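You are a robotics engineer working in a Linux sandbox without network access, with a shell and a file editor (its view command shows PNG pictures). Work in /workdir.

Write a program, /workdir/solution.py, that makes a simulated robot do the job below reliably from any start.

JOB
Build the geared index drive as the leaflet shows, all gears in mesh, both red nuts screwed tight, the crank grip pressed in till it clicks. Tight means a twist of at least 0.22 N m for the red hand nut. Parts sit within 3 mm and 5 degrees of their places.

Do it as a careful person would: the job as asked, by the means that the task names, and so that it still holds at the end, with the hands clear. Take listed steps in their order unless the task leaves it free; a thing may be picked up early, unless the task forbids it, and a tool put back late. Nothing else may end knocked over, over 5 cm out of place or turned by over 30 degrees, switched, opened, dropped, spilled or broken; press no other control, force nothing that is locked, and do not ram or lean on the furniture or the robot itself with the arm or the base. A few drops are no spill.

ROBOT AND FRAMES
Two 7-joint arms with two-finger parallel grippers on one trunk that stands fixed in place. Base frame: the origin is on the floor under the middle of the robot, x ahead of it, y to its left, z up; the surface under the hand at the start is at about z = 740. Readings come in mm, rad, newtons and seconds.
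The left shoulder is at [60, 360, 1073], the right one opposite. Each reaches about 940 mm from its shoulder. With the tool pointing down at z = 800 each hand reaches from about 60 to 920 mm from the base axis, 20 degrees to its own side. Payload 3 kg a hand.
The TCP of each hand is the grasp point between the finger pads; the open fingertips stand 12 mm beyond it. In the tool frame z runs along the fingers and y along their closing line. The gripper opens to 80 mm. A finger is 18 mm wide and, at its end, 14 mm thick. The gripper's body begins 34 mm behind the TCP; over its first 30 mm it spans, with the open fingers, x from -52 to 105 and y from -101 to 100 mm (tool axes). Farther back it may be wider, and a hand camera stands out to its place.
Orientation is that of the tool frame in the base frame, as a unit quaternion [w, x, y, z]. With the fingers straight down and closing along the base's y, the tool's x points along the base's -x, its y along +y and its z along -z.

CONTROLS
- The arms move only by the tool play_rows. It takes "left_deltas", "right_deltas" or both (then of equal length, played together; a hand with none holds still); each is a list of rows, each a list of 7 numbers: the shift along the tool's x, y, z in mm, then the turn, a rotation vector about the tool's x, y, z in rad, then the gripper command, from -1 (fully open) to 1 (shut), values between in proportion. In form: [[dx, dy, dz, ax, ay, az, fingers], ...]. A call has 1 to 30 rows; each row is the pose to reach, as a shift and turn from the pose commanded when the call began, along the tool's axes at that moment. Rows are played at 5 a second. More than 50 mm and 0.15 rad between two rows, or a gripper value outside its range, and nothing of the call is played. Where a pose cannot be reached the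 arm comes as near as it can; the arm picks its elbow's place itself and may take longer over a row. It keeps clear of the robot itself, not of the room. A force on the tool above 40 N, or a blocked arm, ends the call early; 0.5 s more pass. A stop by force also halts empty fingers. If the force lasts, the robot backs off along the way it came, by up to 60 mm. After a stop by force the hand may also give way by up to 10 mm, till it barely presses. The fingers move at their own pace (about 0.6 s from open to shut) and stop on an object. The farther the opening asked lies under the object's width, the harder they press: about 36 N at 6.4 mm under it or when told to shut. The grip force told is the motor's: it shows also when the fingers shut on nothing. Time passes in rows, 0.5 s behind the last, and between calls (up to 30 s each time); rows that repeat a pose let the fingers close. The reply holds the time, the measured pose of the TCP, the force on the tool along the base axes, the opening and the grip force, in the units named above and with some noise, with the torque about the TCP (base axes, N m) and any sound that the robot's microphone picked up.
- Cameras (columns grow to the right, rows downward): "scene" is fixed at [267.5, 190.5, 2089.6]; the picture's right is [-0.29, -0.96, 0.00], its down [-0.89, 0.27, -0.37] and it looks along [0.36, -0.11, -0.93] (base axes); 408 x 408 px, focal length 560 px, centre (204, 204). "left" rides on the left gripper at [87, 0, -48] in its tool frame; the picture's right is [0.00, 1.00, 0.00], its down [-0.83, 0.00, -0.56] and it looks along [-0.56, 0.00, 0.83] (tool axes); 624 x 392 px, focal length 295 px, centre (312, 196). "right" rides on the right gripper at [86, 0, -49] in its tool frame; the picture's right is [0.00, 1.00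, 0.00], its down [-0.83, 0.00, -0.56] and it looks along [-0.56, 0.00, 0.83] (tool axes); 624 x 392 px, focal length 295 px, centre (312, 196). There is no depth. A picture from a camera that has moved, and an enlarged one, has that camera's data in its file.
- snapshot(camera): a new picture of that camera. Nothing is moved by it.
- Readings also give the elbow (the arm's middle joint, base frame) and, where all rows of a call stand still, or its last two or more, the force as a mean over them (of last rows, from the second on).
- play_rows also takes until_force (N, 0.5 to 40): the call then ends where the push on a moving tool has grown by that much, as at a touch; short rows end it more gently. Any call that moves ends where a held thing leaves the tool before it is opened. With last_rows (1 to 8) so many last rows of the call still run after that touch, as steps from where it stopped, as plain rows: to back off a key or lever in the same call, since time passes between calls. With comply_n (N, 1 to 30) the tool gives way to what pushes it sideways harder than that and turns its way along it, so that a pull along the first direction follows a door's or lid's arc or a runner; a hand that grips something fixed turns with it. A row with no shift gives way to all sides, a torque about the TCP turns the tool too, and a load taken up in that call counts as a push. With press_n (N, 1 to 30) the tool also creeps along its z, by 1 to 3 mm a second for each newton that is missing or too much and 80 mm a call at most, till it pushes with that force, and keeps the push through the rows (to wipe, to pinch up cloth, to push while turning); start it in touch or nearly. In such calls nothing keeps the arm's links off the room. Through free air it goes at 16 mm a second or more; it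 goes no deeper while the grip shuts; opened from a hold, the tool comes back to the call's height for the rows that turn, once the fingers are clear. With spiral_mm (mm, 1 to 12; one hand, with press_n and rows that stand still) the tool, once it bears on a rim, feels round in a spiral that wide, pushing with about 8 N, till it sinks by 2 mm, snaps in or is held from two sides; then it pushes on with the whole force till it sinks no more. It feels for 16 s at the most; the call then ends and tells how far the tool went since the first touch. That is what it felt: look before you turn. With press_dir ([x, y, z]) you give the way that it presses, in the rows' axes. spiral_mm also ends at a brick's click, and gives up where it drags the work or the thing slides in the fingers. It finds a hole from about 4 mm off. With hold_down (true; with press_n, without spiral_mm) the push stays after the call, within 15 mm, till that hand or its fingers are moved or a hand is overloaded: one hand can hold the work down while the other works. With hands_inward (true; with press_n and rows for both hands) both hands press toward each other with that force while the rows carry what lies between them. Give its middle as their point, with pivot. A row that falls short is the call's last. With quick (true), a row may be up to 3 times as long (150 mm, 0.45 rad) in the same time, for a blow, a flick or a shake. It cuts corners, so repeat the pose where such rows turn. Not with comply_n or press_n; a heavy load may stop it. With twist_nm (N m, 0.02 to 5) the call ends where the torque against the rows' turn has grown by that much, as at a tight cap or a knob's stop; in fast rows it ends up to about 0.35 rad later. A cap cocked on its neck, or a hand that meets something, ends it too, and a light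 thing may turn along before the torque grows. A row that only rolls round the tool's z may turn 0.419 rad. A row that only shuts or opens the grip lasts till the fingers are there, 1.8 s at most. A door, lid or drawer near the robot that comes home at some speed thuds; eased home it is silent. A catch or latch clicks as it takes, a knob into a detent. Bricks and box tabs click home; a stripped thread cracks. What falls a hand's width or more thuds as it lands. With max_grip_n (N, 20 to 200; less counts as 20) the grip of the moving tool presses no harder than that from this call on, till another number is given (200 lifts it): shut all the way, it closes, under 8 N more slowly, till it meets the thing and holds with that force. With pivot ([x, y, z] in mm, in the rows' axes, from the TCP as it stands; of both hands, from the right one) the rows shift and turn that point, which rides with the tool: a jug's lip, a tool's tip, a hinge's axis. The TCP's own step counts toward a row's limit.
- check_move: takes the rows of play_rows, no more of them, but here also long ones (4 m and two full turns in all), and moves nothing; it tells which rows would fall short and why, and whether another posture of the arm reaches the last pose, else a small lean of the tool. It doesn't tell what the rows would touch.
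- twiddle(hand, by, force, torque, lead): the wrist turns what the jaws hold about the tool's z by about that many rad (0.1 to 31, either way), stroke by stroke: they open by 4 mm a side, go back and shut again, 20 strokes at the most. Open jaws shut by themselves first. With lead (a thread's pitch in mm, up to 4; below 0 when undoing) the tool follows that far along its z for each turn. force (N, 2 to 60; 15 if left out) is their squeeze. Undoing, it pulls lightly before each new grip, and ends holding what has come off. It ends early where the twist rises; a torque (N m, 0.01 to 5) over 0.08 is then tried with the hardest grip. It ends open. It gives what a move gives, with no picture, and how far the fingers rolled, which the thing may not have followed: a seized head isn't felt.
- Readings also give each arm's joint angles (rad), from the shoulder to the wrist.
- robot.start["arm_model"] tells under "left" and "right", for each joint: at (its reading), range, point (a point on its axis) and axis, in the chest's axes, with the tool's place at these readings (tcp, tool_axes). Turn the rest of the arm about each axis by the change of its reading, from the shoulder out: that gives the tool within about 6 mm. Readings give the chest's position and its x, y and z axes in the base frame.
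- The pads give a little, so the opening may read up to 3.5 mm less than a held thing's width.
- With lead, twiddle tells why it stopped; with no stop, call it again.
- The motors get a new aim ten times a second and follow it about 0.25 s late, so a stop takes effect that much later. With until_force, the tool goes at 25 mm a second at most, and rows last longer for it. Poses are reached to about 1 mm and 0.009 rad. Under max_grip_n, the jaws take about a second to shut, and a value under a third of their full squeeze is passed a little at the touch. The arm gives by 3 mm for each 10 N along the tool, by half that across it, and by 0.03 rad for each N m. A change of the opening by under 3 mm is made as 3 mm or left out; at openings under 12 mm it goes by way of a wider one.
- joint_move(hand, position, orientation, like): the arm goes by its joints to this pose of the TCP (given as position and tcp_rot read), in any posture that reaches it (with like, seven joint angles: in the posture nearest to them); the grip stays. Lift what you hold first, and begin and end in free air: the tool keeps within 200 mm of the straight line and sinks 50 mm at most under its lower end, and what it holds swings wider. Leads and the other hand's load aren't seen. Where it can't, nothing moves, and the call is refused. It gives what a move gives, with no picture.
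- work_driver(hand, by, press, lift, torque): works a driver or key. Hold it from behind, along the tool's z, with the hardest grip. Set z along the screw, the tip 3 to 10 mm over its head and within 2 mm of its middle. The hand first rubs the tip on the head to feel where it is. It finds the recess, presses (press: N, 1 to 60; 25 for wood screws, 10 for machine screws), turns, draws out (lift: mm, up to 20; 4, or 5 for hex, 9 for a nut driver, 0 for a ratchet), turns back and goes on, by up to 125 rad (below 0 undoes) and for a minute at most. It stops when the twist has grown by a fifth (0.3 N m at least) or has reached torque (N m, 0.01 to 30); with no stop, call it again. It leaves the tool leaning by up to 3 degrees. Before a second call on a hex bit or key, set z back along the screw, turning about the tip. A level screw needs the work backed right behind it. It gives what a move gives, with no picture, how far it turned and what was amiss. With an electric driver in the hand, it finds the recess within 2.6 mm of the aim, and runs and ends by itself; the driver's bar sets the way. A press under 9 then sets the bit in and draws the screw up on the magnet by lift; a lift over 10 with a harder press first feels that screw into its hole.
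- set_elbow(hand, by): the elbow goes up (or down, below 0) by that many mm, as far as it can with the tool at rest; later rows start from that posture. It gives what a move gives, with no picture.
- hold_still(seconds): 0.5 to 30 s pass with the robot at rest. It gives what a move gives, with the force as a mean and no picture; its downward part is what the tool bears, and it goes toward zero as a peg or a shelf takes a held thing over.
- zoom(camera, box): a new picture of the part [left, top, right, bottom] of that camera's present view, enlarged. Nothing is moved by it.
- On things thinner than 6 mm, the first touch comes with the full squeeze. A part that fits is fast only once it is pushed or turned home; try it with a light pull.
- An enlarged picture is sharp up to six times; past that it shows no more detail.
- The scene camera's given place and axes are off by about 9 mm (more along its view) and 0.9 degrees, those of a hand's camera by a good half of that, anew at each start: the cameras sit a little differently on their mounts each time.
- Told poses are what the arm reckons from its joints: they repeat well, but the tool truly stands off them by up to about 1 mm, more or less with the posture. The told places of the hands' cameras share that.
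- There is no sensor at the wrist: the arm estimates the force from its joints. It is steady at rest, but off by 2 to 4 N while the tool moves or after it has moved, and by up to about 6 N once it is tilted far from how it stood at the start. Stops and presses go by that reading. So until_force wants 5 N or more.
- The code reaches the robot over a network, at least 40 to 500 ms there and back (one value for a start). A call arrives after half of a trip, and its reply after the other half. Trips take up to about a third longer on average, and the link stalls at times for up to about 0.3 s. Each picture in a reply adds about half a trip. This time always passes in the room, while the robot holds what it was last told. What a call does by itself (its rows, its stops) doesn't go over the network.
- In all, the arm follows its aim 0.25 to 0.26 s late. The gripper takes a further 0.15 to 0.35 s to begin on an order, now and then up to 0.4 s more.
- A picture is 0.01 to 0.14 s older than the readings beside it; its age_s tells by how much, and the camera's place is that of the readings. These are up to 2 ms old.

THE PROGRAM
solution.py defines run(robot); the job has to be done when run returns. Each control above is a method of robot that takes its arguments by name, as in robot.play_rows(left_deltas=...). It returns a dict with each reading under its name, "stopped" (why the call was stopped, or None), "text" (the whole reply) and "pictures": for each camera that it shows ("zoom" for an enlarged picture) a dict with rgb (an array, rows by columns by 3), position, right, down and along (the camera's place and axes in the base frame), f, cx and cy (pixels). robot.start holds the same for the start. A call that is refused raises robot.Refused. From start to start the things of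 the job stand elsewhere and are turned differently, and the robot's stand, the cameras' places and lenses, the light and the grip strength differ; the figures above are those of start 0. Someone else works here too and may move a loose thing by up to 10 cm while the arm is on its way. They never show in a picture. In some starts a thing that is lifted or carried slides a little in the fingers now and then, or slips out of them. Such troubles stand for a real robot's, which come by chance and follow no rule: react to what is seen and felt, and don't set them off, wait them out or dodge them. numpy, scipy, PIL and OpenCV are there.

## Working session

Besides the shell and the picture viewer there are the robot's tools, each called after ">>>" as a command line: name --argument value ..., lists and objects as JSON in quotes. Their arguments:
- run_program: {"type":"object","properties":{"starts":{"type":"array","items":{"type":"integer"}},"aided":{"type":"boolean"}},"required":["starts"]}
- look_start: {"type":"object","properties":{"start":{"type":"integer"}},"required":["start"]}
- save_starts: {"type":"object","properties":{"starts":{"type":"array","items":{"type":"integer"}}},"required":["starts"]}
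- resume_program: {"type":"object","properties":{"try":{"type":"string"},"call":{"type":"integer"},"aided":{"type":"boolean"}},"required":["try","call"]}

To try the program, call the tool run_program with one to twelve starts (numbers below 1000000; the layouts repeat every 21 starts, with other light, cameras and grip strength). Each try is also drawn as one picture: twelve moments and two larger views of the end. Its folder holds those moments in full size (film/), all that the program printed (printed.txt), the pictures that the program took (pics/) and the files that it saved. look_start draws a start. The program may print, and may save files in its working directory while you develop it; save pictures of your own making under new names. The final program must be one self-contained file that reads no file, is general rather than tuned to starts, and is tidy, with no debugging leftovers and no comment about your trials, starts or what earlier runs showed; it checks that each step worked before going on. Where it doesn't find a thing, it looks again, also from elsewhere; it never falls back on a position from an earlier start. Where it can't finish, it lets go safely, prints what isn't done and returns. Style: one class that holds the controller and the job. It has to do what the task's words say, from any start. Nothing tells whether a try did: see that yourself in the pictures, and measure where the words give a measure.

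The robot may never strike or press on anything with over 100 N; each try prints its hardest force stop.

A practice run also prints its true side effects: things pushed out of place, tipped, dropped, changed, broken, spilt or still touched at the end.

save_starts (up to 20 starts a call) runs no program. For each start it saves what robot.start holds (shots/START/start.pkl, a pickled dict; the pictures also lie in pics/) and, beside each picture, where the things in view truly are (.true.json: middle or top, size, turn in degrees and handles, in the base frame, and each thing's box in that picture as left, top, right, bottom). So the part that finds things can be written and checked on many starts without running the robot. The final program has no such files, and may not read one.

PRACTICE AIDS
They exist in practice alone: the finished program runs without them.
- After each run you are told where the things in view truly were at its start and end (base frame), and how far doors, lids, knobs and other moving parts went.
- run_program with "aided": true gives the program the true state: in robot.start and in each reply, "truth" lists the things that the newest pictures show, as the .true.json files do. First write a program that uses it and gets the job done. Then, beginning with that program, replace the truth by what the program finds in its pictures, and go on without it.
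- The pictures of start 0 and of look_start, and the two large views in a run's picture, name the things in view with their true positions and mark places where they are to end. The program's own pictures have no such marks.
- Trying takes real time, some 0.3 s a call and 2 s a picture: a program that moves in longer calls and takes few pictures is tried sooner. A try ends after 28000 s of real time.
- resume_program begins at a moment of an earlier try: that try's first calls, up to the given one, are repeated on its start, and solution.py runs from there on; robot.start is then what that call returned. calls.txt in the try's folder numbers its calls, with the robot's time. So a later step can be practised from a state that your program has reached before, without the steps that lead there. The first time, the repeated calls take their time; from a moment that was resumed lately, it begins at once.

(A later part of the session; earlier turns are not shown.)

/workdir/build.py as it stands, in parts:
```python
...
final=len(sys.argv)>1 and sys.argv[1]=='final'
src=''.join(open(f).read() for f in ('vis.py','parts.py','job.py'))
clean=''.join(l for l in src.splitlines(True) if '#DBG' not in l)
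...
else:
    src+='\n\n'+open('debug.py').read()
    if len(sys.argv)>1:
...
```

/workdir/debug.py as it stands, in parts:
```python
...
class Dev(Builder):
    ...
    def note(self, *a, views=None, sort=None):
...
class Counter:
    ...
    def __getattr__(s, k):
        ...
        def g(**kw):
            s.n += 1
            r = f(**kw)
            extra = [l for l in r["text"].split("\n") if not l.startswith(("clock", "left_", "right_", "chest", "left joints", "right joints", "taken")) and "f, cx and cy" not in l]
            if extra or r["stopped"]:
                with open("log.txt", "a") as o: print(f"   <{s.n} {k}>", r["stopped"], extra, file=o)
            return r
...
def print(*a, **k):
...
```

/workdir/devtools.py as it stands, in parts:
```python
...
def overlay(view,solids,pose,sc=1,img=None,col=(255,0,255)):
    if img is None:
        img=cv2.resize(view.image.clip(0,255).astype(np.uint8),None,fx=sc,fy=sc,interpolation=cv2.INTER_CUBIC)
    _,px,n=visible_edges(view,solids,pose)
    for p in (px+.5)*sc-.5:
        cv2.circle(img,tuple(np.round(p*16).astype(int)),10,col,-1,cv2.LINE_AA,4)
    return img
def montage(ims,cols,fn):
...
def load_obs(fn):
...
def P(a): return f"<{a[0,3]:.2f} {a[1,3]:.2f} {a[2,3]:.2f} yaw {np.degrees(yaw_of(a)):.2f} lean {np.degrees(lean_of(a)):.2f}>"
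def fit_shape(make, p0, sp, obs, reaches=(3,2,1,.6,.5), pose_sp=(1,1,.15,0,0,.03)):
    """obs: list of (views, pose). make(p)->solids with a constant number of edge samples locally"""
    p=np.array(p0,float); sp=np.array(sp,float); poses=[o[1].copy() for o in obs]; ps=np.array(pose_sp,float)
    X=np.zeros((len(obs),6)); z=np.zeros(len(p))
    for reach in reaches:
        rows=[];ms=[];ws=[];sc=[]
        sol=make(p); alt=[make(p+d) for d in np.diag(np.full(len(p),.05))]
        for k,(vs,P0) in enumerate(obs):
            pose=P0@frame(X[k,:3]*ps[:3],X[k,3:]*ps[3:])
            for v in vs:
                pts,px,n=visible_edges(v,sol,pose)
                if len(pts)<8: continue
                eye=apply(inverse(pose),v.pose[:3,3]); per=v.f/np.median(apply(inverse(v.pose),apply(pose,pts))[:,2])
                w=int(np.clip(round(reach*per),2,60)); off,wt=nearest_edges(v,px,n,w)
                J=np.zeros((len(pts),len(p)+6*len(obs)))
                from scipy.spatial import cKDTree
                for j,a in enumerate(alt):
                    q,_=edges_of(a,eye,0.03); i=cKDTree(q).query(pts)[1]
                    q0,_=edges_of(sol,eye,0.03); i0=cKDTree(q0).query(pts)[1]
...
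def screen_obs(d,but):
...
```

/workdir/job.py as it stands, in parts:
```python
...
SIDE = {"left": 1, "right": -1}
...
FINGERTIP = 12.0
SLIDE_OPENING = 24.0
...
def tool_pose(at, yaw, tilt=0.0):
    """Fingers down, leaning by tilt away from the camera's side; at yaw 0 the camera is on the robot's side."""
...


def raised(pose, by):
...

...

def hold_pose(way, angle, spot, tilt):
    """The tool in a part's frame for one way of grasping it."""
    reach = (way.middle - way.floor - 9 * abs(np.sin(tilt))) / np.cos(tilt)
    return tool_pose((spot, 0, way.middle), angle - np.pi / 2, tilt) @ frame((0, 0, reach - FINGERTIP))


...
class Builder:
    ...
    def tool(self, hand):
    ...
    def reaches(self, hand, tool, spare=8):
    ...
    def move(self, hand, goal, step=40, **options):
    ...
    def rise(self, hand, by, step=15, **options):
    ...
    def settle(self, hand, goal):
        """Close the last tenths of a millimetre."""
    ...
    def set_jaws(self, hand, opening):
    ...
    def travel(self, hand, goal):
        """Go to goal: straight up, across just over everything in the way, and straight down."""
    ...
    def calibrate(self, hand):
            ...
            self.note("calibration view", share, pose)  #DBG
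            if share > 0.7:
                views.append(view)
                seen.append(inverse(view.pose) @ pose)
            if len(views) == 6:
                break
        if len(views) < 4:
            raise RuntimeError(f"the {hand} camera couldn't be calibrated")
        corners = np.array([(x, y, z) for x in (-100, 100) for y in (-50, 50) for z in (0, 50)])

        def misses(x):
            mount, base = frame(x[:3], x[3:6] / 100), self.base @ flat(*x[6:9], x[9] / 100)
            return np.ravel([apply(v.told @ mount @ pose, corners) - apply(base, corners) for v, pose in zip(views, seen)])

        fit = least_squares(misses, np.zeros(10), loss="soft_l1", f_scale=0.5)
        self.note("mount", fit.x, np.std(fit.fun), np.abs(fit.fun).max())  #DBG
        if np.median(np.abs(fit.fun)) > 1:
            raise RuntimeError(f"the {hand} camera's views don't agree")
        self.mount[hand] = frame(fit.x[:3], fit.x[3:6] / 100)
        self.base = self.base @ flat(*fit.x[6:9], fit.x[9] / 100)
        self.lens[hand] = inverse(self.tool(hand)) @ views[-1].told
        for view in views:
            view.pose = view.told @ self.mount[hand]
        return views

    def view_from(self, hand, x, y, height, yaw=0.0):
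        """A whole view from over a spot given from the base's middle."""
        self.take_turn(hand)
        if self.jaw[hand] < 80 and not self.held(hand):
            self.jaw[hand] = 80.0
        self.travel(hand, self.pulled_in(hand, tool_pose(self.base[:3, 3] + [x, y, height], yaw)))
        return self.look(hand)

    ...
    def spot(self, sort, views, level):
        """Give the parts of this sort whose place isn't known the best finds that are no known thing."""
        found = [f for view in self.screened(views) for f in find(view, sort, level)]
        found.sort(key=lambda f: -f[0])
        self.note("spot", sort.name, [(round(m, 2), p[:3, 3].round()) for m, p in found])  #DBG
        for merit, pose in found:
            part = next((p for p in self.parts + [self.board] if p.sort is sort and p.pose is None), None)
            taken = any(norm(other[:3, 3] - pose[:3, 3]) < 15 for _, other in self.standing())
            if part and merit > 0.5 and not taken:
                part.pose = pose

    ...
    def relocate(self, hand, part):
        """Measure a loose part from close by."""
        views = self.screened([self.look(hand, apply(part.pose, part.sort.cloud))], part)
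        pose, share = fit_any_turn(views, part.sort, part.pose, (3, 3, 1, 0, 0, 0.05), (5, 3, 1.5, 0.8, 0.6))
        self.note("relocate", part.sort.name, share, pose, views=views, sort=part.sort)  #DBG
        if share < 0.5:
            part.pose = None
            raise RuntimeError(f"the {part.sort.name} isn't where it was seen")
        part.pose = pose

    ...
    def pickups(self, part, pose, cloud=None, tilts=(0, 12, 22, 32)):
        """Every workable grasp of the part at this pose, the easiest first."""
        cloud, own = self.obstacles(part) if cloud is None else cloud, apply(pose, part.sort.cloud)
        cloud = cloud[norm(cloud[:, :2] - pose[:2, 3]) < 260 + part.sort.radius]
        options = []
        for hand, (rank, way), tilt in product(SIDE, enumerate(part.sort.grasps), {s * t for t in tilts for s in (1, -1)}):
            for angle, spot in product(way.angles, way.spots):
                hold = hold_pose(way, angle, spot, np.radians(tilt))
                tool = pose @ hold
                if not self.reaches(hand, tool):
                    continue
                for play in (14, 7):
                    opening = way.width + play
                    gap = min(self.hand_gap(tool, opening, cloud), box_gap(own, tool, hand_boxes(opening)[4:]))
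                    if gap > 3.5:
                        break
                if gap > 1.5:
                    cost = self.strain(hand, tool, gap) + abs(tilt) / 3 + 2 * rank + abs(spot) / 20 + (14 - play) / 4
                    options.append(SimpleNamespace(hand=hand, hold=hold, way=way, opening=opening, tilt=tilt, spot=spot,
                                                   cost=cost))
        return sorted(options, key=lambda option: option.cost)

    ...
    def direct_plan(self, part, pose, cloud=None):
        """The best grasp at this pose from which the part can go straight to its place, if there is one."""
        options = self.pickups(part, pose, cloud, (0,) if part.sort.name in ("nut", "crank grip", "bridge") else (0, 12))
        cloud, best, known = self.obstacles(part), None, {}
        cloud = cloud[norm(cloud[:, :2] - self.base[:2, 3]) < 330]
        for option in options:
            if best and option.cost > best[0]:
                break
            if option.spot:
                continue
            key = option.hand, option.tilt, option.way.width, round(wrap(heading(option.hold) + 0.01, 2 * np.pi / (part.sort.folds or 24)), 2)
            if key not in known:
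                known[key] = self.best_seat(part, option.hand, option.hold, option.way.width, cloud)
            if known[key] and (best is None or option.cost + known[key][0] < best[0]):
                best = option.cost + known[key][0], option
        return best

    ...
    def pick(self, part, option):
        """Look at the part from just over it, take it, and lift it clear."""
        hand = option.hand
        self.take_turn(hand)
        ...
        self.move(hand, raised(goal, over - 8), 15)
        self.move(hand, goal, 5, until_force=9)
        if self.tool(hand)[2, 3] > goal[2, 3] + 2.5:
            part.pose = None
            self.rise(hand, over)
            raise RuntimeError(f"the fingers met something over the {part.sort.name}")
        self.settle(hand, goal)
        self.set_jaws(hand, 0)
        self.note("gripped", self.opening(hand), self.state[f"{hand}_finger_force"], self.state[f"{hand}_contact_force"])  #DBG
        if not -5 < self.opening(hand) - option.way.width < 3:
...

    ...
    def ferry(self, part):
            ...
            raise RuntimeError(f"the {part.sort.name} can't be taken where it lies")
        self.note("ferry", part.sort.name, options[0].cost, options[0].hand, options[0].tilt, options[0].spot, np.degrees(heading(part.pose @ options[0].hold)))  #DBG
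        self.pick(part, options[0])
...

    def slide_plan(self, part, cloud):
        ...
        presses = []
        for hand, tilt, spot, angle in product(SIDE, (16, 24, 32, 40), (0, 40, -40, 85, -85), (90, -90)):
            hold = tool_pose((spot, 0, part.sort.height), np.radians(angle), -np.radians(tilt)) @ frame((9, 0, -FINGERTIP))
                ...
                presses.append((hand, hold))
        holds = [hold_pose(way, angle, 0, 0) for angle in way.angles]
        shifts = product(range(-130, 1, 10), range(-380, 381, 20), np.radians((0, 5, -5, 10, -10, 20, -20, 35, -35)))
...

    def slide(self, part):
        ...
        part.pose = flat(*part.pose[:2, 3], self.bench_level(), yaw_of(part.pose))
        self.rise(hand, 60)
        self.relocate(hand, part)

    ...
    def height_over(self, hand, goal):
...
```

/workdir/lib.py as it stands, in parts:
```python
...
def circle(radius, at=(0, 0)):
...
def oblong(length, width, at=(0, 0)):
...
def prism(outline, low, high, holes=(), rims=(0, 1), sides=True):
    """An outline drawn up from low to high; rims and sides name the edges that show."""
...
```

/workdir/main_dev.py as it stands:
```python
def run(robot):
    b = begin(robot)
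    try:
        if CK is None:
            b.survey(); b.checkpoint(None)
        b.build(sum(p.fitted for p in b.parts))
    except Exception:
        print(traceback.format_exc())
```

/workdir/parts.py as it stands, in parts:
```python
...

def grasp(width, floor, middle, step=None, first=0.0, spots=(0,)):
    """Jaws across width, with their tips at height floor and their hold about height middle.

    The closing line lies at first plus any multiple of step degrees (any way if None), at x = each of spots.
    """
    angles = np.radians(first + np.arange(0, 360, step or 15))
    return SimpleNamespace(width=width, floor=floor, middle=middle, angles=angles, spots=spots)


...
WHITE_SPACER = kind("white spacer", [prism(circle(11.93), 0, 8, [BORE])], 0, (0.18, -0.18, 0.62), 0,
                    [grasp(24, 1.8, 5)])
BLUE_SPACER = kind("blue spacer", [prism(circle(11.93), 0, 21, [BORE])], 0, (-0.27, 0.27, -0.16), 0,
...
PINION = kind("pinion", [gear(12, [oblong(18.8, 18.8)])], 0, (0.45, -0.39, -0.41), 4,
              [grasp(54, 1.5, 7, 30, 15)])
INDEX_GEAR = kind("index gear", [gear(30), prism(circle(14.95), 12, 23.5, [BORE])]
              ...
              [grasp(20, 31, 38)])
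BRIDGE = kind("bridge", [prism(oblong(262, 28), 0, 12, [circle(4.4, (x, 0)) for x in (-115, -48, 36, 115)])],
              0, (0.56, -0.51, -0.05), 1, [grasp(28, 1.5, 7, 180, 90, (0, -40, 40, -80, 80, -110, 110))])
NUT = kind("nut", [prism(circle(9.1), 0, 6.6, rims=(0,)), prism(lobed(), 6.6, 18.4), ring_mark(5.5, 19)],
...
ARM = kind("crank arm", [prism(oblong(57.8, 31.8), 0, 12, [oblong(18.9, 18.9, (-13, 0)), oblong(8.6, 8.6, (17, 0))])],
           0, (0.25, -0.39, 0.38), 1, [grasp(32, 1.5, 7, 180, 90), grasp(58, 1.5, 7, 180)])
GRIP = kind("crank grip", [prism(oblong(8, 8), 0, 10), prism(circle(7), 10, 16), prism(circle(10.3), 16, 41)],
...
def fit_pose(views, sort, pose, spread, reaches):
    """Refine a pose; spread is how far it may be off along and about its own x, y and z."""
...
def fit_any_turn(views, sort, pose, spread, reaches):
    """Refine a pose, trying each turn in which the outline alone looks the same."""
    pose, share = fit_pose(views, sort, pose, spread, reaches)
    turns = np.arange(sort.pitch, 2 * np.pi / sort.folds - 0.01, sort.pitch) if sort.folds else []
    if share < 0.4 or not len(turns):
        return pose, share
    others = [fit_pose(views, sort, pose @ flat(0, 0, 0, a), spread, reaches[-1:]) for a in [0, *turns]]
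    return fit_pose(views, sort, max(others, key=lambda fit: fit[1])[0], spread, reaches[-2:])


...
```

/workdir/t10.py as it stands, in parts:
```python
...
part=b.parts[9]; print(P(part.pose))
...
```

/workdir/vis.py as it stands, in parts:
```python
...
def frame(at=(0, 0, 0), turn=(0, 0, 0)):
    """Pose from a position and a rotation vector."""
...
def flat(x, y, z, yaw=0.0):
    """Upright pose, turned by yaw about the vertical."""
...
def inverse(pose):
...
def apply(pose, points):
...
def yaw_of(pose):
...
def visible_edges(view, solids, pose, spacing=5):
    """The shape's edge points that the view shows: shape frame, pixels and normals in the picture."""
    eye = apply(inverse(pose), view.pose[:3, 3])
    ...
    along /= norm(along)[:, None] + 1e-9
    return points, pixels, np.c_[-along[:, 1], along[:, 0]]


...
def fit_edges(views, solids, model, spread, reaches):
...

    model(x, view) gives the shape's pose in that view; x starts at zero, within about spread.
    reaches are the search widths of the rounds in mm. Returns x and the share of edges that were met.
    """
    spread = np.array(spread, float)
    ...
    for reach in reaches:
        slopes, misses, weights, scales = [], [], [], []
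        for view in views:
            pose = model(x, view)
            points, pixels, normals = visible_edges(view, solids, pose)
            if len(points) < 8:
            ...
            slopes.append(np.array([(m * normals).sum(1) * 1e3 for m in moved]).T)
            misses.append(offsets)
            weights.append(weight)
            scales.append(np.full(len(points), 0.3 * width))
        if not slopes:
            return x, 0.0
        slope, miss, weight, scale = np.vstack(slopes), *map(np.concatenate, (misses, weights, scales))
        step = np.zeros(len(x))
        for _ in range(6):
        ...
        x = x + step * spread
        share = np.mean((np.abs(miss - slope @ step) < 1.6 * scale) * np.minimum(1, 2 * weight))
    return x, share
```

View /workdir/pics/a.png

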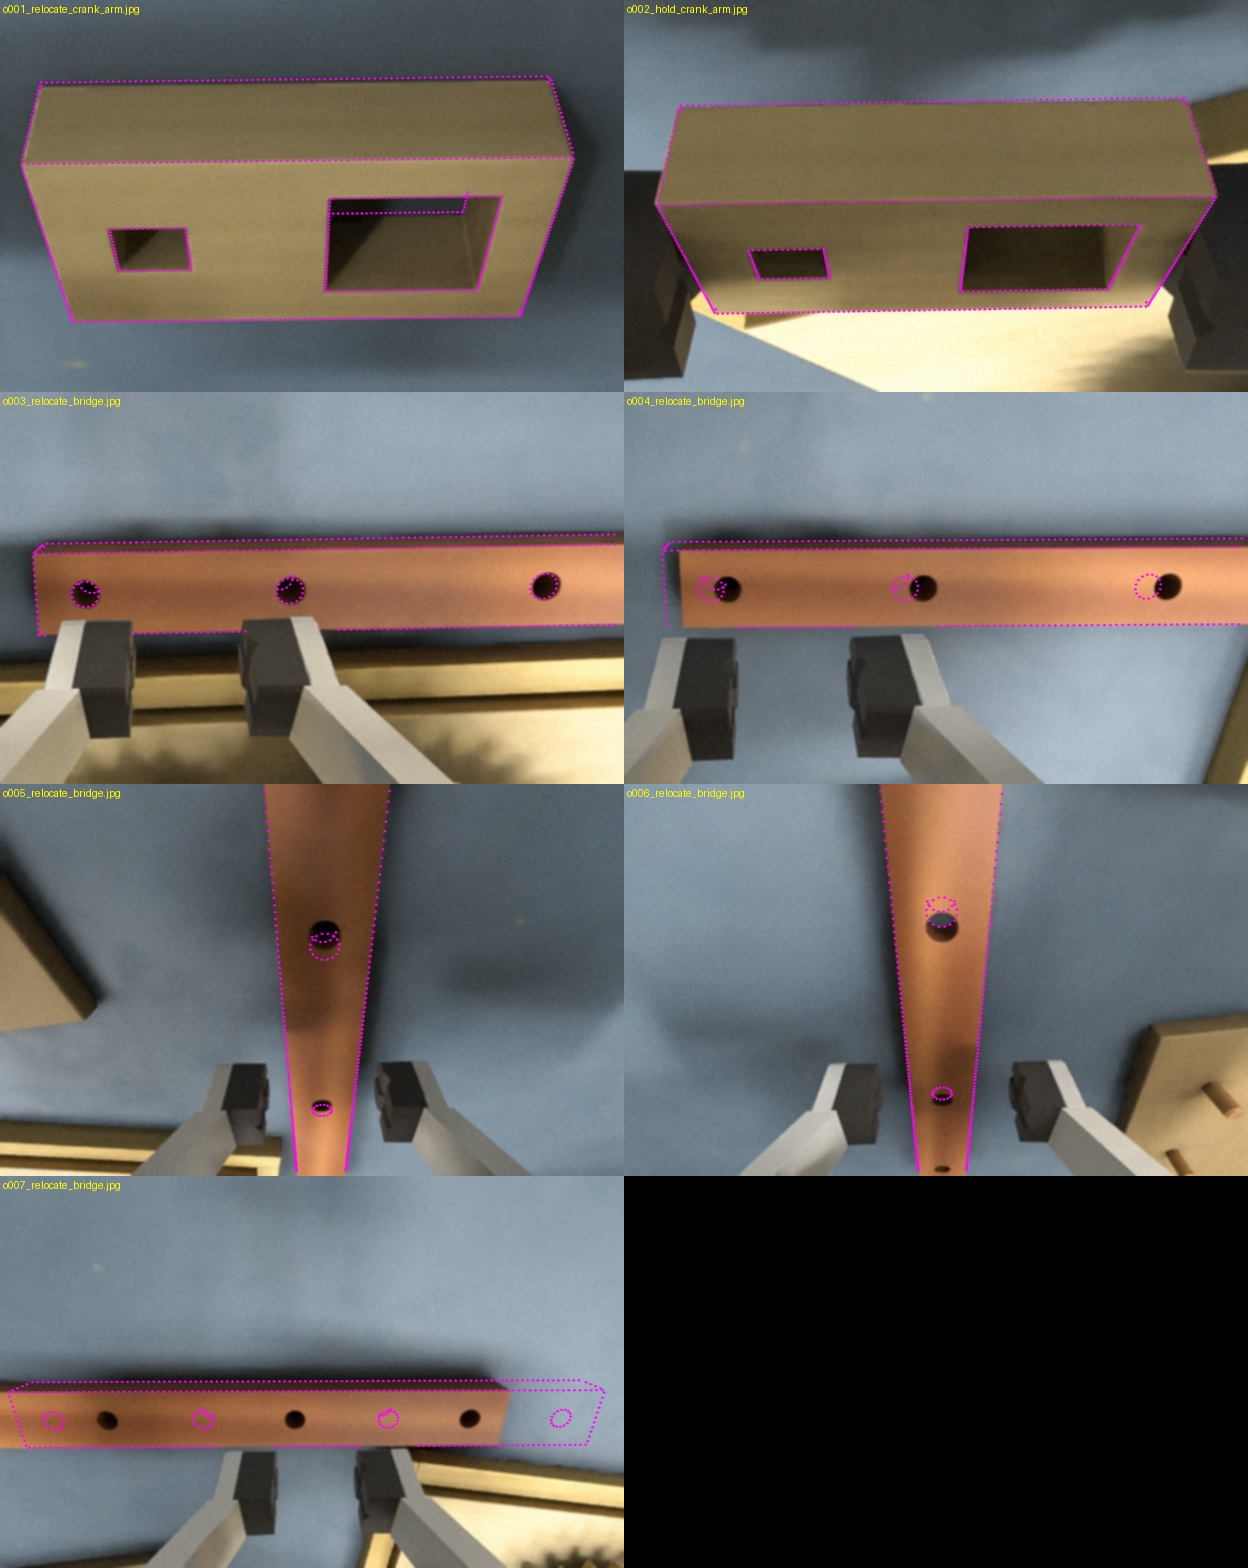

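```bash
cd /workdir && python3 - <<'E'
s=open('vis.py').read()
s=s.replace('''    """The shape's edge points that the view shows: shape frame, pixels and normals in the picture."""''','''    """The shape's edge points that the view shows, their pixels and normals, and which run across the shape's x."""''')
s=s.replace("    return points, pixels, np.c_[-along[:, 1], along[:, 0]]\n","    return points, pixels, np.c_[-along[:, 1], along[:, 0]], np.abs(tangents[:, 1]) > 0.6\n")
s=s.replace('''    reaches are the search widths of the rounds in mm. Returns x and the share of edges that were met.
''','''    reaches are the search widths of the rounds in mm. Returns x and the share of edges that were met,
    in which those along and those across the shape count alike.
''')
s=s.replace("slopes, misses, weights, scales = [], [], [], []","slopes, rows = [], []")
s=s.replace("points, pixels, normals = visible_edges(view, solids, pose)","points, pixels, normals, across = visible_edges(view, solids, pose)")
s=s.replace('''            misses.append(offsets)
            weights.append(weight)
            scales.append(np.full(len(points), 0.3 * width))
''','''            rows.append([offsets, weight, np.full(len(points), 0.3 * width), across])
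''')
s=s.replace("        slope, miss, weight, scale = np.vstack(slopes), *map(np.concatenate, (misses, weights, scales))\n","        slope, (miss, weight, scale, across) = np.vstack(slopes), np.hstack(rows)\n")
s=s.replace("        share = np.mean((np.abs(miss - slope @ step) < 1.6 * scale) * np.minimum(1, 2 * weight))\n",
"""        met = (np.abs(miss - slope @ step) < 1.6 * scale) * np.minimum(1, 2 * weight)
        share = np.sqrt(np.prod([met[across == side].sum() / (np.sum(across == side) + 1) for side in (0, 1)]))
""")
open('vis.py','w').write(s)
s=open('devtools.py').read()
s=s.replace("_,px,n=visible_edges","_,px,n,_=visible_edges").replace("pts,px,n=visible_edges","pts,px,n,_=visible_edges")
open('devtools.py','w').write(s)
s=open('parts.py').read()
s=s.replace('''    pose, share = fit_pose(views, sort, pose, spread, reaches)
    turns =''','''    shifts = (0, 6, -6, 12, -12) if sort is BRIDGE else (0,)
    pose, share = max((fit_pose(views, sort, pose @ frame((x, 0, 0)), spread, reaches) for x in shifts),
                      key=lambda fit: fit[1])
    turns =''')
s=s.replace('''    others = [fit_pose(views, sort, pose @ flat(0, 0, 0, a), spread, reaches[-1:]) for a in [0, *turns]]
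    return fit_pose(views, sort, max(others, key=lambda fit: fit[1])[0], spread, reaches[-2:])''','''    other = max((fit_pose(views, sort, pose @ flat(0, 0, 0, a), spread, reaches[-2:]) for a in turns),
                key=lambda fit: fit[1])
    return other if other[1] > share + 0.01 else (pose, share)''')
s=s.replace("grasp(54, 1.5, 7, 30, 15)","grasp(54, 2.2, 7, 30, 15)").replace("grasp(28, 1.5, 7, 180, 90, (0, -40, 40, -80, 80, -110, 110))","grasp(28, 2.2, 7, 180, 90)").replace("grasp(32, 1.5, 7, 180, 90), grasp(58, 1.5, 7, 180)","grasp(32, 2.2, 7, 180, 90), grasp(58, 2.2, 7, 180)").replace("grasp(24, 1.8, 5)","grasp(24, 2, 5)")
s=s.replace('''def grasp(width, floor, middle, step=None, first=0.0, spots=(0,)):''','''def grasp(width, floor, middle, step=None, first=0.0):''').replace(" degrees (any way if None), at x = each of spots."," degrees (any way if None).").replace("angles=angles, spots=spots)","angles=angles)")
open('parts.py','w').write(s)

s=open('job.py').read()
s=s.replace("def hold_pose(way, angle, spot, tilt):","def hold_pose(way, angle, tilt):").replace("tool_pose((spot, 0, way.middle), angle","tool_pose((0, 0, way.middle), angle")
s=s.replace("hold_pose(way, angle, 0, 0)","hold_pose(way, angle, 0)").replace('''            for angle, spot in product(way.angles, way.spots):
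                hold = hold_pose(way, angle, spot, np.radians(tilt))''','''            for angle in way.angles:
                hold = hold_pose(way, angle, np.radians(tilt))''').replace(" + abs(spot) / 20","").replace('''tilt=tilt, spot=spot,
                                                   cost=cost))''','''tilt=tilt, cost=cost))''').replace('''            if option.spot:
                continue
''','').replace("options[0].spot, ","")
s=s.replace("(16, 24, 32, 40), (0, 40, -40, 85, -85)","(16, 24, 32, 40, 46), (0, 40, -40, 85, -85, 103, -103)")
s=s.replace('''        self.rise(hand, 60)
        self.relocate(hand, part)''','''        self.rise(hand, 90)
        self.relocate(hand, part)''')
s=s.replace('''        self.move(hand, goal, 5, until_force=9)
        if self.tool(hand)[2, 3] > goal[2, 3] + 2.5:
            part.pose = None
            self.rise(hand, over)
            raise RuntimeError(f"the fingers met something over the {part.sort.name}")
        self.settle(hand, goal)
        self.set_jaws(hand, 0)
''','''        self.move(hand, raised(goal, 3), 5, until_force=9)
        if self.height_over(hand, goal) > 5.5:
            part.pose = None
            self.rise(hand, over)
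            raise RuntimeError(f"the fingers met something over the {part.sort.name}")
        self.settle(hand, raised(goal, 3))
        if self.move(hand, goal, 1.5, until_force=6):
            self.rise(hand, 3)
        self.set_jaws(hand, 0)
''')
s=s.replace("(3, 3, 1, 0, 0, 0.05), (5, 3, 1.5, 0.8, 0.6))","(3, 3, 0.3, 0, 0, 0.05), (5, 3, 1.5, 0.8, 0.6))")
s=s.replace('''        if part and merit > 0.5 and not taken:
                part.pose = pose''','''        if part and merit > 0.5 and not taken:
                part.pose = pose''')
# touch in calibrate
s=s.replace('''        corners = np.array([(x, y, z) for x in (-100, 100) for y in (-50, 50) for z in (0, 50)])

        def misses(x):
            mount, base = frame(x[:3], x[3:6] / 100), self.base @ flat(*x[6:9], x[9] / 100)
            return np.ravel([apply(v.told @ mount @ pose, corners) - apply(base, corners) for v, pose in zip(views, seen)])

        fit = least_squares(misses, np.zeros(10), loss="soft_l1", f_scale=0.5)
''','''        self.lens[hand] = inverse(self.tool(hand)) @ view.told
        self.base[2, 3] = self.feel_base(hand)
        corners = np.array(list(product((-100, 100), (-50, 50), (0, 50))))

        def misses(x):
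            mount, base = frame(x[:3], x[3:6] / 100), self.base @ flat(*x[6:8], 0, x[8] / 100)
            return np.ravel([apply(v.told @ mount @ pose, corners) - apply(base, corners) for v, pose in zip(views, seen)])

        fit = least_squares(misses, np.zeros(9), loss="soft_l1", f_scale=0.5)
''')
s=s.replace('''        self.base = self.base @ flat(*fit.x[6:9], fit.x[9] / 100)
        self.lens[hand] = inverse(self.tool(hand)) @ views[-1].told
''','''        self.base = self.base @ flat(*fit.x[6:8], 0, fit.x[8] / 100)
''')
s=s.replace('''    def view_from(''','''    def feel_base(self, hand):
        """The height of the base's top, by a light touch."""
        self.jaw[hand] = SLIDE_OPENING
        self.travel(hand, tool_pose(apply(self.base, (60, -62, FINGERTIP + 22)), yaw_of(self.base) + np.pi / 2))
        if not self.rise(hand, -40, 2, until_force=6):
            raise RuntimeError("the base wasn't felt")
        level = self.tool(hand)[2, 3] - FINGERTIP
        self.note("felt", level, self.state[f"{hand}_contact_force"])  #DBG
        self.jaw[hand] = 80.0
        self.rise(hand, 10, 5)
        return level

    def view_from(''')
s=s.replace('''        self.jaw[hand] = 80.0
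        self.rise(hand, 10, 5)
        return level''','''        self.rise(hand, 25, 8)
        return level''')
open('job.py','w').write(s)

s=open('debug.py').read()
s=s.replace('''            extra = [l for l in r["text"].split("\\n") if not l.startswith(("clock",''','''            h = kw.get("hand") or kw.get("camera") or ("left" if "left_deltas" in kw else "right")
            if h in SIDE and h + "_position" in r:
                rows = kw.get(h + "_deltas")
                with open("trace.txt", "a") as o: print(s.n, k, h, r["clock"], r[h + "_position"], "F", r[h + "_contact_force"], "M", r[h + "_moment"], "w", r[h + "_gripper_width"], r[h + "_finger_force"], "q", r[h + "_joint angles"], (len(rows), np.round(rows[-1], 2).tolist()) if rows else "", {a: b for a, b in kw.items() if "deltas" not in a}, (r["stopped"] or "")[:70], file=o)
            extra = [l for l in r["text"].split("\\n") if l != r["stopped"] and not l.startswith(("stops so far", "clock",''')
open('debug.py','w').write(s)
E
python3 build.py runs/006_start0/ck09.pkl; cat > t11.py <<'E'
from devtools import *
import glob,sys
for fn in sorted(glob.glob(sys.argv[1])):
    d=load_obs(fn)
    if d['tag']!='relocate': continue
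    screen_obs(d,'own')
    P0=d['pose'] if d['sort'] is not BRIDGE or yaw_of(d['pose'])<0 else d['pose']@flat(0,0,0,np.pi)
    p,s=fit_any_turn(d['views'],d['sort'],P0,(3, 3, 0.3, 0, 0, 0.05), (5, 3, 1.5, 0.8, 0.6))
    print(fn[-8:-4],d['sort'].name,P(d['pose']),P(p),round(s,2))
E
python3 t11.py 'runs/00[67]_start0/o*.pkl'; sed -i 's/for x,y,yaw in .*/for x,y,yaw in ((861,22,-91),(864,87,-91),(877,42,-87),(877,82,-82),(865,24,-96),(868,36,-90),(896,157,-85),(880,57,-99),(896,81,-98),(866,97,-83),(863,38,-85),(862,100,-90),(896,22,-99)):/' t10.py; python3 t10.py
```

```text
resume at call 314
o001 white spacer <653.85 320.74 748.54 yaw 0.00 lean 0.00> <653.82 320.74 748.58 yaw 0.00 lean 0.00> 0.94
o005 white spacer <636.76 378.13 748.54 yaw 0.00 lean 0.00> <636.72 378.14 748.58 yaw 0.00 lean 0.00> 0.93
o009 blue spacer <619.79 435.66 747.84 yaw 0.00 lean 0.00> <619.76 435.66 747.86 yaw 0.00 lean 0.00> 0.95
o013 middle gear <643.93 -158.08 739.31 yaw 77.23 lean 0.00> <643.93 -158.08 739.31 yaw 77.23 lean 0.00> 0.89
o017 crank gear <894.27 292.47 738.97 yaw 81.96 lean 0.00> <894.28 292.47 738.97 yaw 81.96 lean 0.00> 0.9
o019 crank gear <573.03 9.41 739.32 yaw 74.91 lean 0.00> <573.03 9.42 739.32 yaw 74.91 lean 0.00> 0.88
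o024 pinion <646.95 -308.02 739.46 yaw 70.65 lean 0.00> <646.95 -308.02 739.46 yaw 70.65 lean 0.00> 0.97
o026 pinion <575.06 8.99 739.18 yaw 104.84 lean 0.00> <575.06 8.99 739.18 yaw 104.84 lean 0.00> 0.96
o031 index gear <794.54 -333.65 739.53 yaw 31.67 lean 0.00> <794.54 -333.65 739.53 yaw 31.67 lean 0.00> 0.91
o036 pillar <716.75 338.98 748.36 yaw 0.00 lean 0.00> <716.70 338.98 748.42 yaw 0.00 lean 0.00> 0.93
o040 pillar <699.39 395.81 748.11 yaw 0.00 lean 0.00> <699.37 395.81 748.12 yaw 0.00 lean 0.00> 0.94
o001 crank arm <848.16 400.69 739.03 yaw -86.70 lean 0.00> <848.16 400.69 739.03 yaw -86.70 lean 0.00> 0.86
o003 bridge <859.27 22.77 737.72 yaw -91.37 lean 0.00> <859.27 22.77 737.72 yaw -91.37 lean 0.00> 0.75
o004 bridge <840.52 318.44 737.65 yaw -81.67 lean 0.00> <841.36 312.80 737.69 yaw -81.66 lean 0.00> 0.66
o005 bridge <840.96 319.77 739.02 yaw 98.22 lean 0.00> <842.19 311.30 739.01 yaw -81.78 lean 0.00> 0.8
o006 bridge <840.75 320.68 738.49 yaw 98.26 lean 0.00> <841.77 313.69 738.49 yaw -81.75 lean 0.00> 0.81
o007 bridge <846.68 270.89 737.94 yaw -81.63 lean 0.00> <844.93 282.88 737.95 yaw -81.63 lean 0.00> 0.21
<859.70 22.09 738.57 yaw -91.43 lean 0.00>
3
left <865.82 106.93 765.62 yaw -1.00 lean 156.00> [-85.      3.341  26.623] <841.00 322.00 739.00 yaw -81.00 lean 0.00> 0.3601040840148926
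left <870.83 171.89 765.02 yaw -1.00 lean 164.00> [-85.      5.344  26.016] <834.00 287.00 739.00 yaw -71.00 lean 0.00> 0.308229923248291
left <875.89 127.06 765.62 yaw 3.00 lean 156.00> [-85.      3.341  26.623] <837.00 302.00 739.00 yaw -77.00 lean 0.00> 0.2687511444091797
left <867.96 184.74 765.02 yaw 8.00 lean 164.00> [-103.       5.344   26.016] <837.00 282.00 739.00 yaw -72.00 lean 0.00> 0.2265303134918213
left <879.09 126.09 765.62 yaw -6.00 lean 156.00> [-103.       3.341   26.623] <835.00 304.00 739.00 yaw -76.00 lean 0.00> 0.47632861137390137
left <871.34 121.00 765.62 yaw 0.00 lean 156.00> [-85.      3.341  26.623] <838.00 296.00 739.00 yaw -80.00 lean 0.00> 0.30259203910827637
left <895.84 197.14 765.62 yaw 5.00 lean 156.00> [-40.      3.341  26.623] <836.00 297.00 739.00 yaw -75.00 lean 0.00> 0.1603832244873047
left <894.55 140.75 765.95 yaw -9.00 lean 148.00> [-85.      1.273  26.946] <840.00 317.00 739.00 yaw -79.00 lean 0.00> 0.4186880588531494
left <907.02 165.29 765.98 yaw -8.00 lean 140.00> [-85.     -0.819  26.978] <836.00 301.00 739.00 yaw -78.00 lean 0.00> 0.22459149360656738
left <860.94 182.02 765.02 yaw 7.00 lean 164.00> [-85.      5.344  26.016] <836.00 277.00 739.00 yaw -73.00 lean 0.00> 0.2296292781829834
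left <859.35 141.07 765.02 yaw 5.00 lean 164.00> [-103.       5.344   26.016] <833.00 298.00 739.00 yaw -75.00 lean 0.00> 0.2954444885253906
left <867.34 185.00 765.02 yaw 0.00 lean 164.00> [-85.      5.344  26.016] <832.00 280.00 739.00 yaw -70.00 lean 0.00> 0.29166245460510254
no way to slide the bridge within reach 2.6095454692840576
```

```bash
cd /workdir && cat > t12.py <<'E'
from devtools import *
obs=[]
for n,p0 in (('003',flat(859.3,22.8,739.2,np.radians(-91.37))),('004',flat(841.9,312.8,739.2,np.radians(-81.7))),('005',flat(842,312,739.2,np.radians(-81.7))),('006',flat(842,313,739.2,np.radians(-81.7))),('007',flat(842,313,739.2,np.radians(-81.7)))):
    d=load_obs(f'runs/007_start0/o{n}.pkl'); screen_obs(d,'own'); obs.append((d['views'],p0))
def make(p): return [prism(oblong(p[0],p[1]),p[2],12,[circle(p[3],(x,0)) for x in p[4:8]])]
p,Q=fit_shape(make,(262,28,0,4.4,-115,-48,36,115),(1,1,1,.5,.3,.3,.3,.3),obs,(3,2,1.5,1,.7,.5),(2,2,.01,0,0,.01))
print([P(q) for q in Q])
montage([overlay(o[0][0],make(p),q,2)[100:700] for o,q in zip(obs[:3],Q)],1,'pics/a.png')
E
python3 t12.py
```

```text
3 [ 261.45   27.8     0.13    4.5  -114.94  -47.97   35.9   115.  ] 0.98
2 [ 261.31   27.79    0.28    4.51 -114.88  -47.94   35.88  114.98] 0.96
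1.5 [ 261.26   27.79    0.33    4.51 -114.85  -47.91   35.86  114.97] 0.95
1 [ 261.19   27.77    0.37    4.52 -114.8   -47.92   35.82  114.98] 0.96
0.7 [ 261.17   27.76    0.4     4.53 -114.78  -47.93   35.8   114.98] 0.94
0.5 [ 261.17   27.76    0.4     4.53 -114.78  -47.93   35.8   114.98] 0.94
['<859.88 22.76 739.20 yaw -91.36 lean 0.00>', '<841.88 312.92 739.20 yaw -81.66 lean 0.00>', '<842.11 311.77 739.20 yaw -81.79 lean 0.00>', '<841.90 312.86 739.20 yaw -81.75 lean 0.00>', '<841.20 312.94 739.20 yaw -81.64 lean 0.00>']
```

View /workdir/pics/a.png

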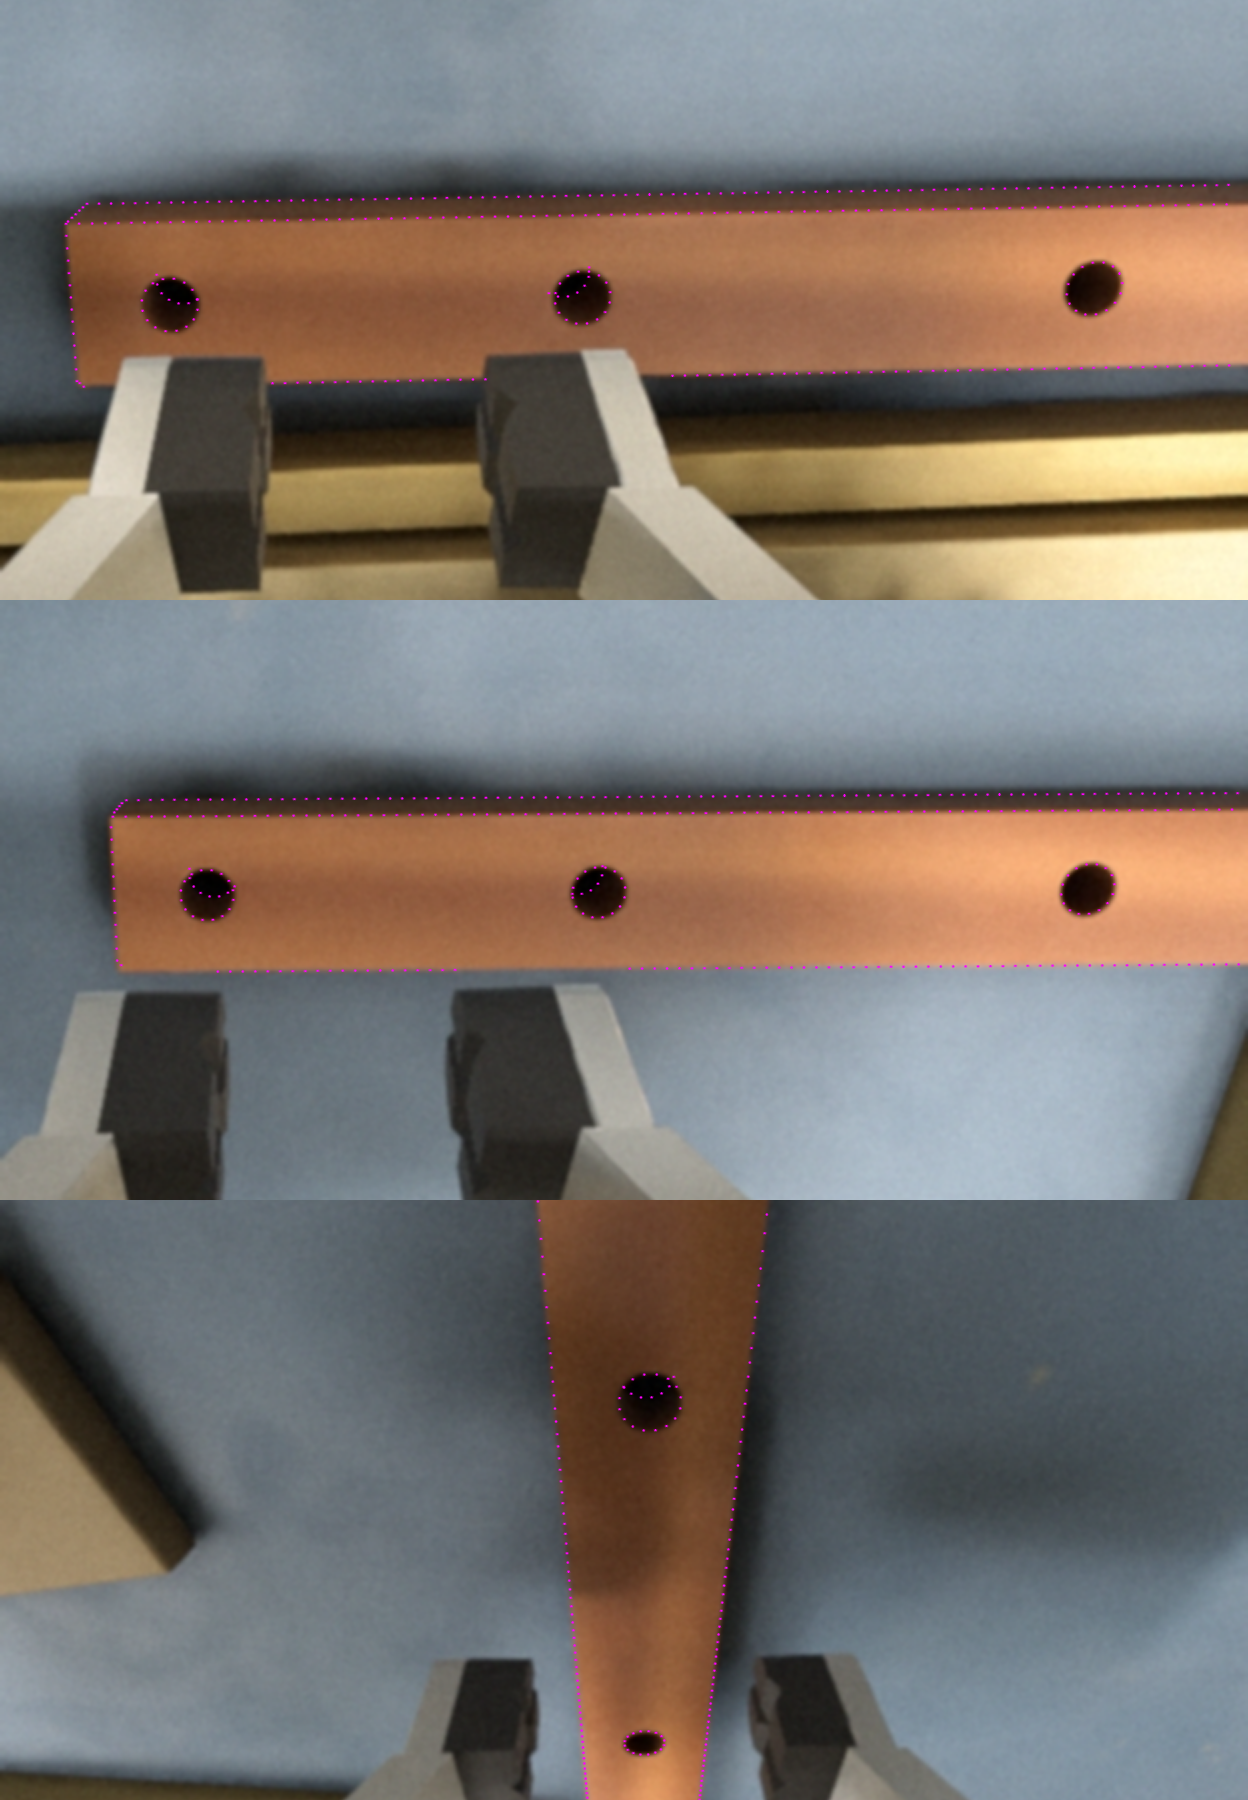

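```bash
cd /workdir && sed -i 's/prism(oblong(262, 28), 0, 12, \[circle(4.4, (x, 0))/prism(oblong(261.5, 27.8), 0.3, 12, [circle(4.5, (x, 0))/' parts.py && python3 build.py runs/006_start0/ck09.pkl
```

```text
resume at call 314
```

>>> resume_program --try "006_start0" --call 314

```text
start 0: the program ran to its end; ended at 762 s after 93 calls; force stops 0; side effects: none; picture: runs/008_start0/film.png
truly, at the start (base frame, mm): short white spacer middle [655.0, 321.0, 753.0], turned -73.0 degrees; short white spacer middle [637.0, 378.0, 753.0], turned -73.0 degrees; tall blue spacer middle [620.0, 436.0, 759.0], turned -73.0 degrees; middle gear middle [644.0, -158.0, 752.0], turned -103.0 degrees; crank gear middle [895.0, 293.0, 760.0], turned -98.0 degrees; walnut pinion middle [648.0, -308.0, 746.0], turned -109.0 degrees; marked index gear middle [796.0, -334.0, 752.0], turned -88.0 degrees; beech pillar middle [717.0, 339.0, 771.0], turned -73.0 degrees; beech pillar middle [700.0, 397.0, 771.0], turned -73.0 degrees; cherry bridge middle [861.0, 22.0, 746.0], turned -91.0 degrees; crank arm middle [848.0, 401.0, 746.0], turned -87.0 degrees; red hand nut middle [765.0, -174.0, 749.0], turned -60.0 degrees; red hand nut middle [828.0, -178.0, 749.0], turned -69.0 degrees; crank grip middle [683.0, 454.0, 771.0], turned -73.0 degrees; drive base middle [730.0, 70.0, 785.0], turned -90.0 degrees; peg board middle [668.0, 390.0, 751.0], turned -73.0 degrees
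truly, at the end (base frame, mm): middle gear middle [749.0, 116.0, 778.0], turned -180.0 degrees; crank gear middle [686.0, 152.0, 786.0], turned -75.0 degrees; walnut pinion middle [749.0, 116.0, 784.0], turned -90.0 degrees; marked index gear middle [749.0, 32.0, 791.0], turned -84.0 degrees; beech pillar middle [749.0, 183.0, 780.0], turned -83.0 degrees; beech pillar middle [749.0, -47.0, 780.0], turned -160.0 degrees; cherry bridge middle [749.0, 68.0, 809.0], turned -90.0 degrees; crank arm middle [573.0, 10.0, 746.0], turned -119.0 degrees; red hand nut middle [749.0, 183.0, 825.0], turned 129.0 degrees; red hand nut middle [828.0, -178.0, 749.0], turned -69.0 degrees; drive base middle [729.0, 71.0, 785.0], turned -90.0 degrees; peg board middle [668.0, 390.0, 751.0], turned -73.0 degrees; drive leaflet middle [1048.0, -34.0, 873.0], turned -99.0 degrees
nut: the nut isn't seated
```

```bash
cd /workdir; cat runs/008_start0/log.txt | cut -c1-600
```

```text
[314 487s]  slide left <865.2 107.0 765.2 yaw -1.4 lean 156.0> to <839.7 302.1 738.6 yaw -81.4 lean 0.0>
[314 487s]  ferry crank arm 8.43 left 12 3.18
[317 494s] o001 relocate crank arm 0.86 <848.1 400.5 738.7 yaw -86.7 lean 0.0>
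[324 503s]  gripped 57.40 35.90 [1.0, 0.0, -1.4]
[325 505s]  rest <574.0 9.8 738.9 yaw -119.9 lean 0.0>
[328 512s] o002 hold crank arm 0.95 <574.9 9.2 768.5 yaw -119.4 lean 0.3> moved [-0.84 -0.05  0.63] [0.05 0.27 0.01] width 57.40
   <330 play_rows> stopped in row 6 (left hand): the force on the tool changed by as much as was asked; the commanded pose now lies on the row's line, as far along as the tool got []
[332 518s]  slide left <865.2 107.0 765.2 yaw -1.4 lean 156.0> to <839.7 302.1 738.6 yaw -81.4 lean 0.0>
[335 527s] o003 relocate bridge 0.95 <859.5 22.4 738.7 yaw -91.4 lean 0.0>
   <337 play_rows> stopped in row 6 (left hand): the force on the tool changed by as much as was asked; the commanded pose now lies on the row's line, as far along as the tool got []
[338 537s]  slid <832.1 383.3 766.6 yaw 8.5 lean 155.4> [2.6, -2.1, 9.1]
[340 539s] o004 relocate bridge 0.89 <841.2 293.9 739.0 yaw -82.3 lean 0.0>
[340 539s]  direct bridge 8.49 left 0 -82.26
[342 543s] o005 relocate bridge 0.86 <841.4 293.7 739.1 yaw -82.4 lean 0.0>
[349 552s]  gripped 27.20 36.70 [1.5, -0.3, 0.9]
[354 558s] o006 base 0.84 0.77 <729.4 69.1 756.4 yaw -90.2 lean 0.1>
[356 561s] o007 hold bridge 0.77 <749.6 64.9 849.2 yaw -90.1 lean 0.2> moved [-0.2   0.53  1.19] [0.   0.26 0.08] width 27.20
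[361 566s]  lined up [ 0.01  0.53 29.8 ] [-0.46 -0.25  0.01] short 0
[362 570s]  lowered [0.01 0.73 0.3 ] None [0.4, -0.1, 0.9] [0.07, 0.15, 0.06]
[365 573s] o008 fitted bridge 0.74 <749.2 66.8 801.7 yaw -90.1 lean 0.0> local <2.2 19.9 45.3 yaw 0.2 lean 0.0>
[365 573s]  CHECKPOINT 10 real 90s
[365 573s]  ferry nut 0.77 right 0 -0.32
[368 580s] o009 relocate nut 0.76 <764.2 -173.6 738.4 yaw -0.8 lean 0.0>
[375 588s]  gripped 30.20 36.00 [0.7, -1.1, -0.3]
[376 589s]  rest <574.3 89.1 738.5 yaw 44.8 lean 0.0>
[378 594s] o010 hold nut 0.64 <574.6 89.0 768.8 yaw 45.3 lean 0.4> moved [-0.91  0.13 -0.27] [ 0.05  0.66 -0.53] width 30.20
   <380 play_rows> stopped in row 6 (right hand): the force on the tool changed by as much as was asked; the commanded pose now lies on the row's line, as far along as the tool got []
[382 601s]  direct nut 0.99 left 0 -15.11
[385 607s] o011 relocate nut 0.83 <575.4 88.6 738.4 yaw 44.7 lean 0.0>
[389 612s]  gripped 30.20 36.30 [0.5, -0.1, -1.5]
[393 617s] o012 base 0.82 0.68 <729.1 70.0 756.7 yaw -90.1 lean 0.1>
[395 619s] o013 hold nut 0.71 <749.0 182.3 847.1 yaw 30.1 lean 0.9> moved [0.08 0.06 0.21] [-0.37  0.46 -0.22] width 30.20
[400 624s]  lined up [ 0.14 -0.46 17.73] [ 0.09  0.09 -0.06] short 0
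   <401 play_rows> stopped in row 8 (left hand): the force on the tool changed by as much as was asked; the commanded pose now lies on the row's line, as far along as the tool got []
[401 626s]  lowered [0.14 0.04 6.83] stopped in row 8 (left hand): the force on the tool changed by as much as was asked; the commanded pose now lies on the row's line, as far along as the tool got [1.9, -0.2, -0.7] [-0.04, 0.25, 0.02]
   <402 twiddle> None ['fingers rolled: 19.199', 'strokes: 7']
[402 694s]  twiddled <749.1 183.5 833.4 yaw -50.8 lean 179.0> 4.13 None 47.50 [1.2, 0.5, -0.6] [-0.17, 0.23, -0.14]
   <404 twiddle> None ['fingers rolled: 15.708', 'strokes: 6']
[404 760s]  twiddled <748.5 183.3 830.4 yaw -51.3 lean 178.5> 1.13 None 47.70 [1.2, 1.5, -0.8] [-0.19, 0.08, -0.1]
[407 762s] o014 fitted nut 0.28 <749.1 181.6 813.2 yaw -92.5 lean 0.0> local <-111.7 19.8 56.3 yaw -2.3 lean 0.0>
!! nut: the nut isn't seated
```

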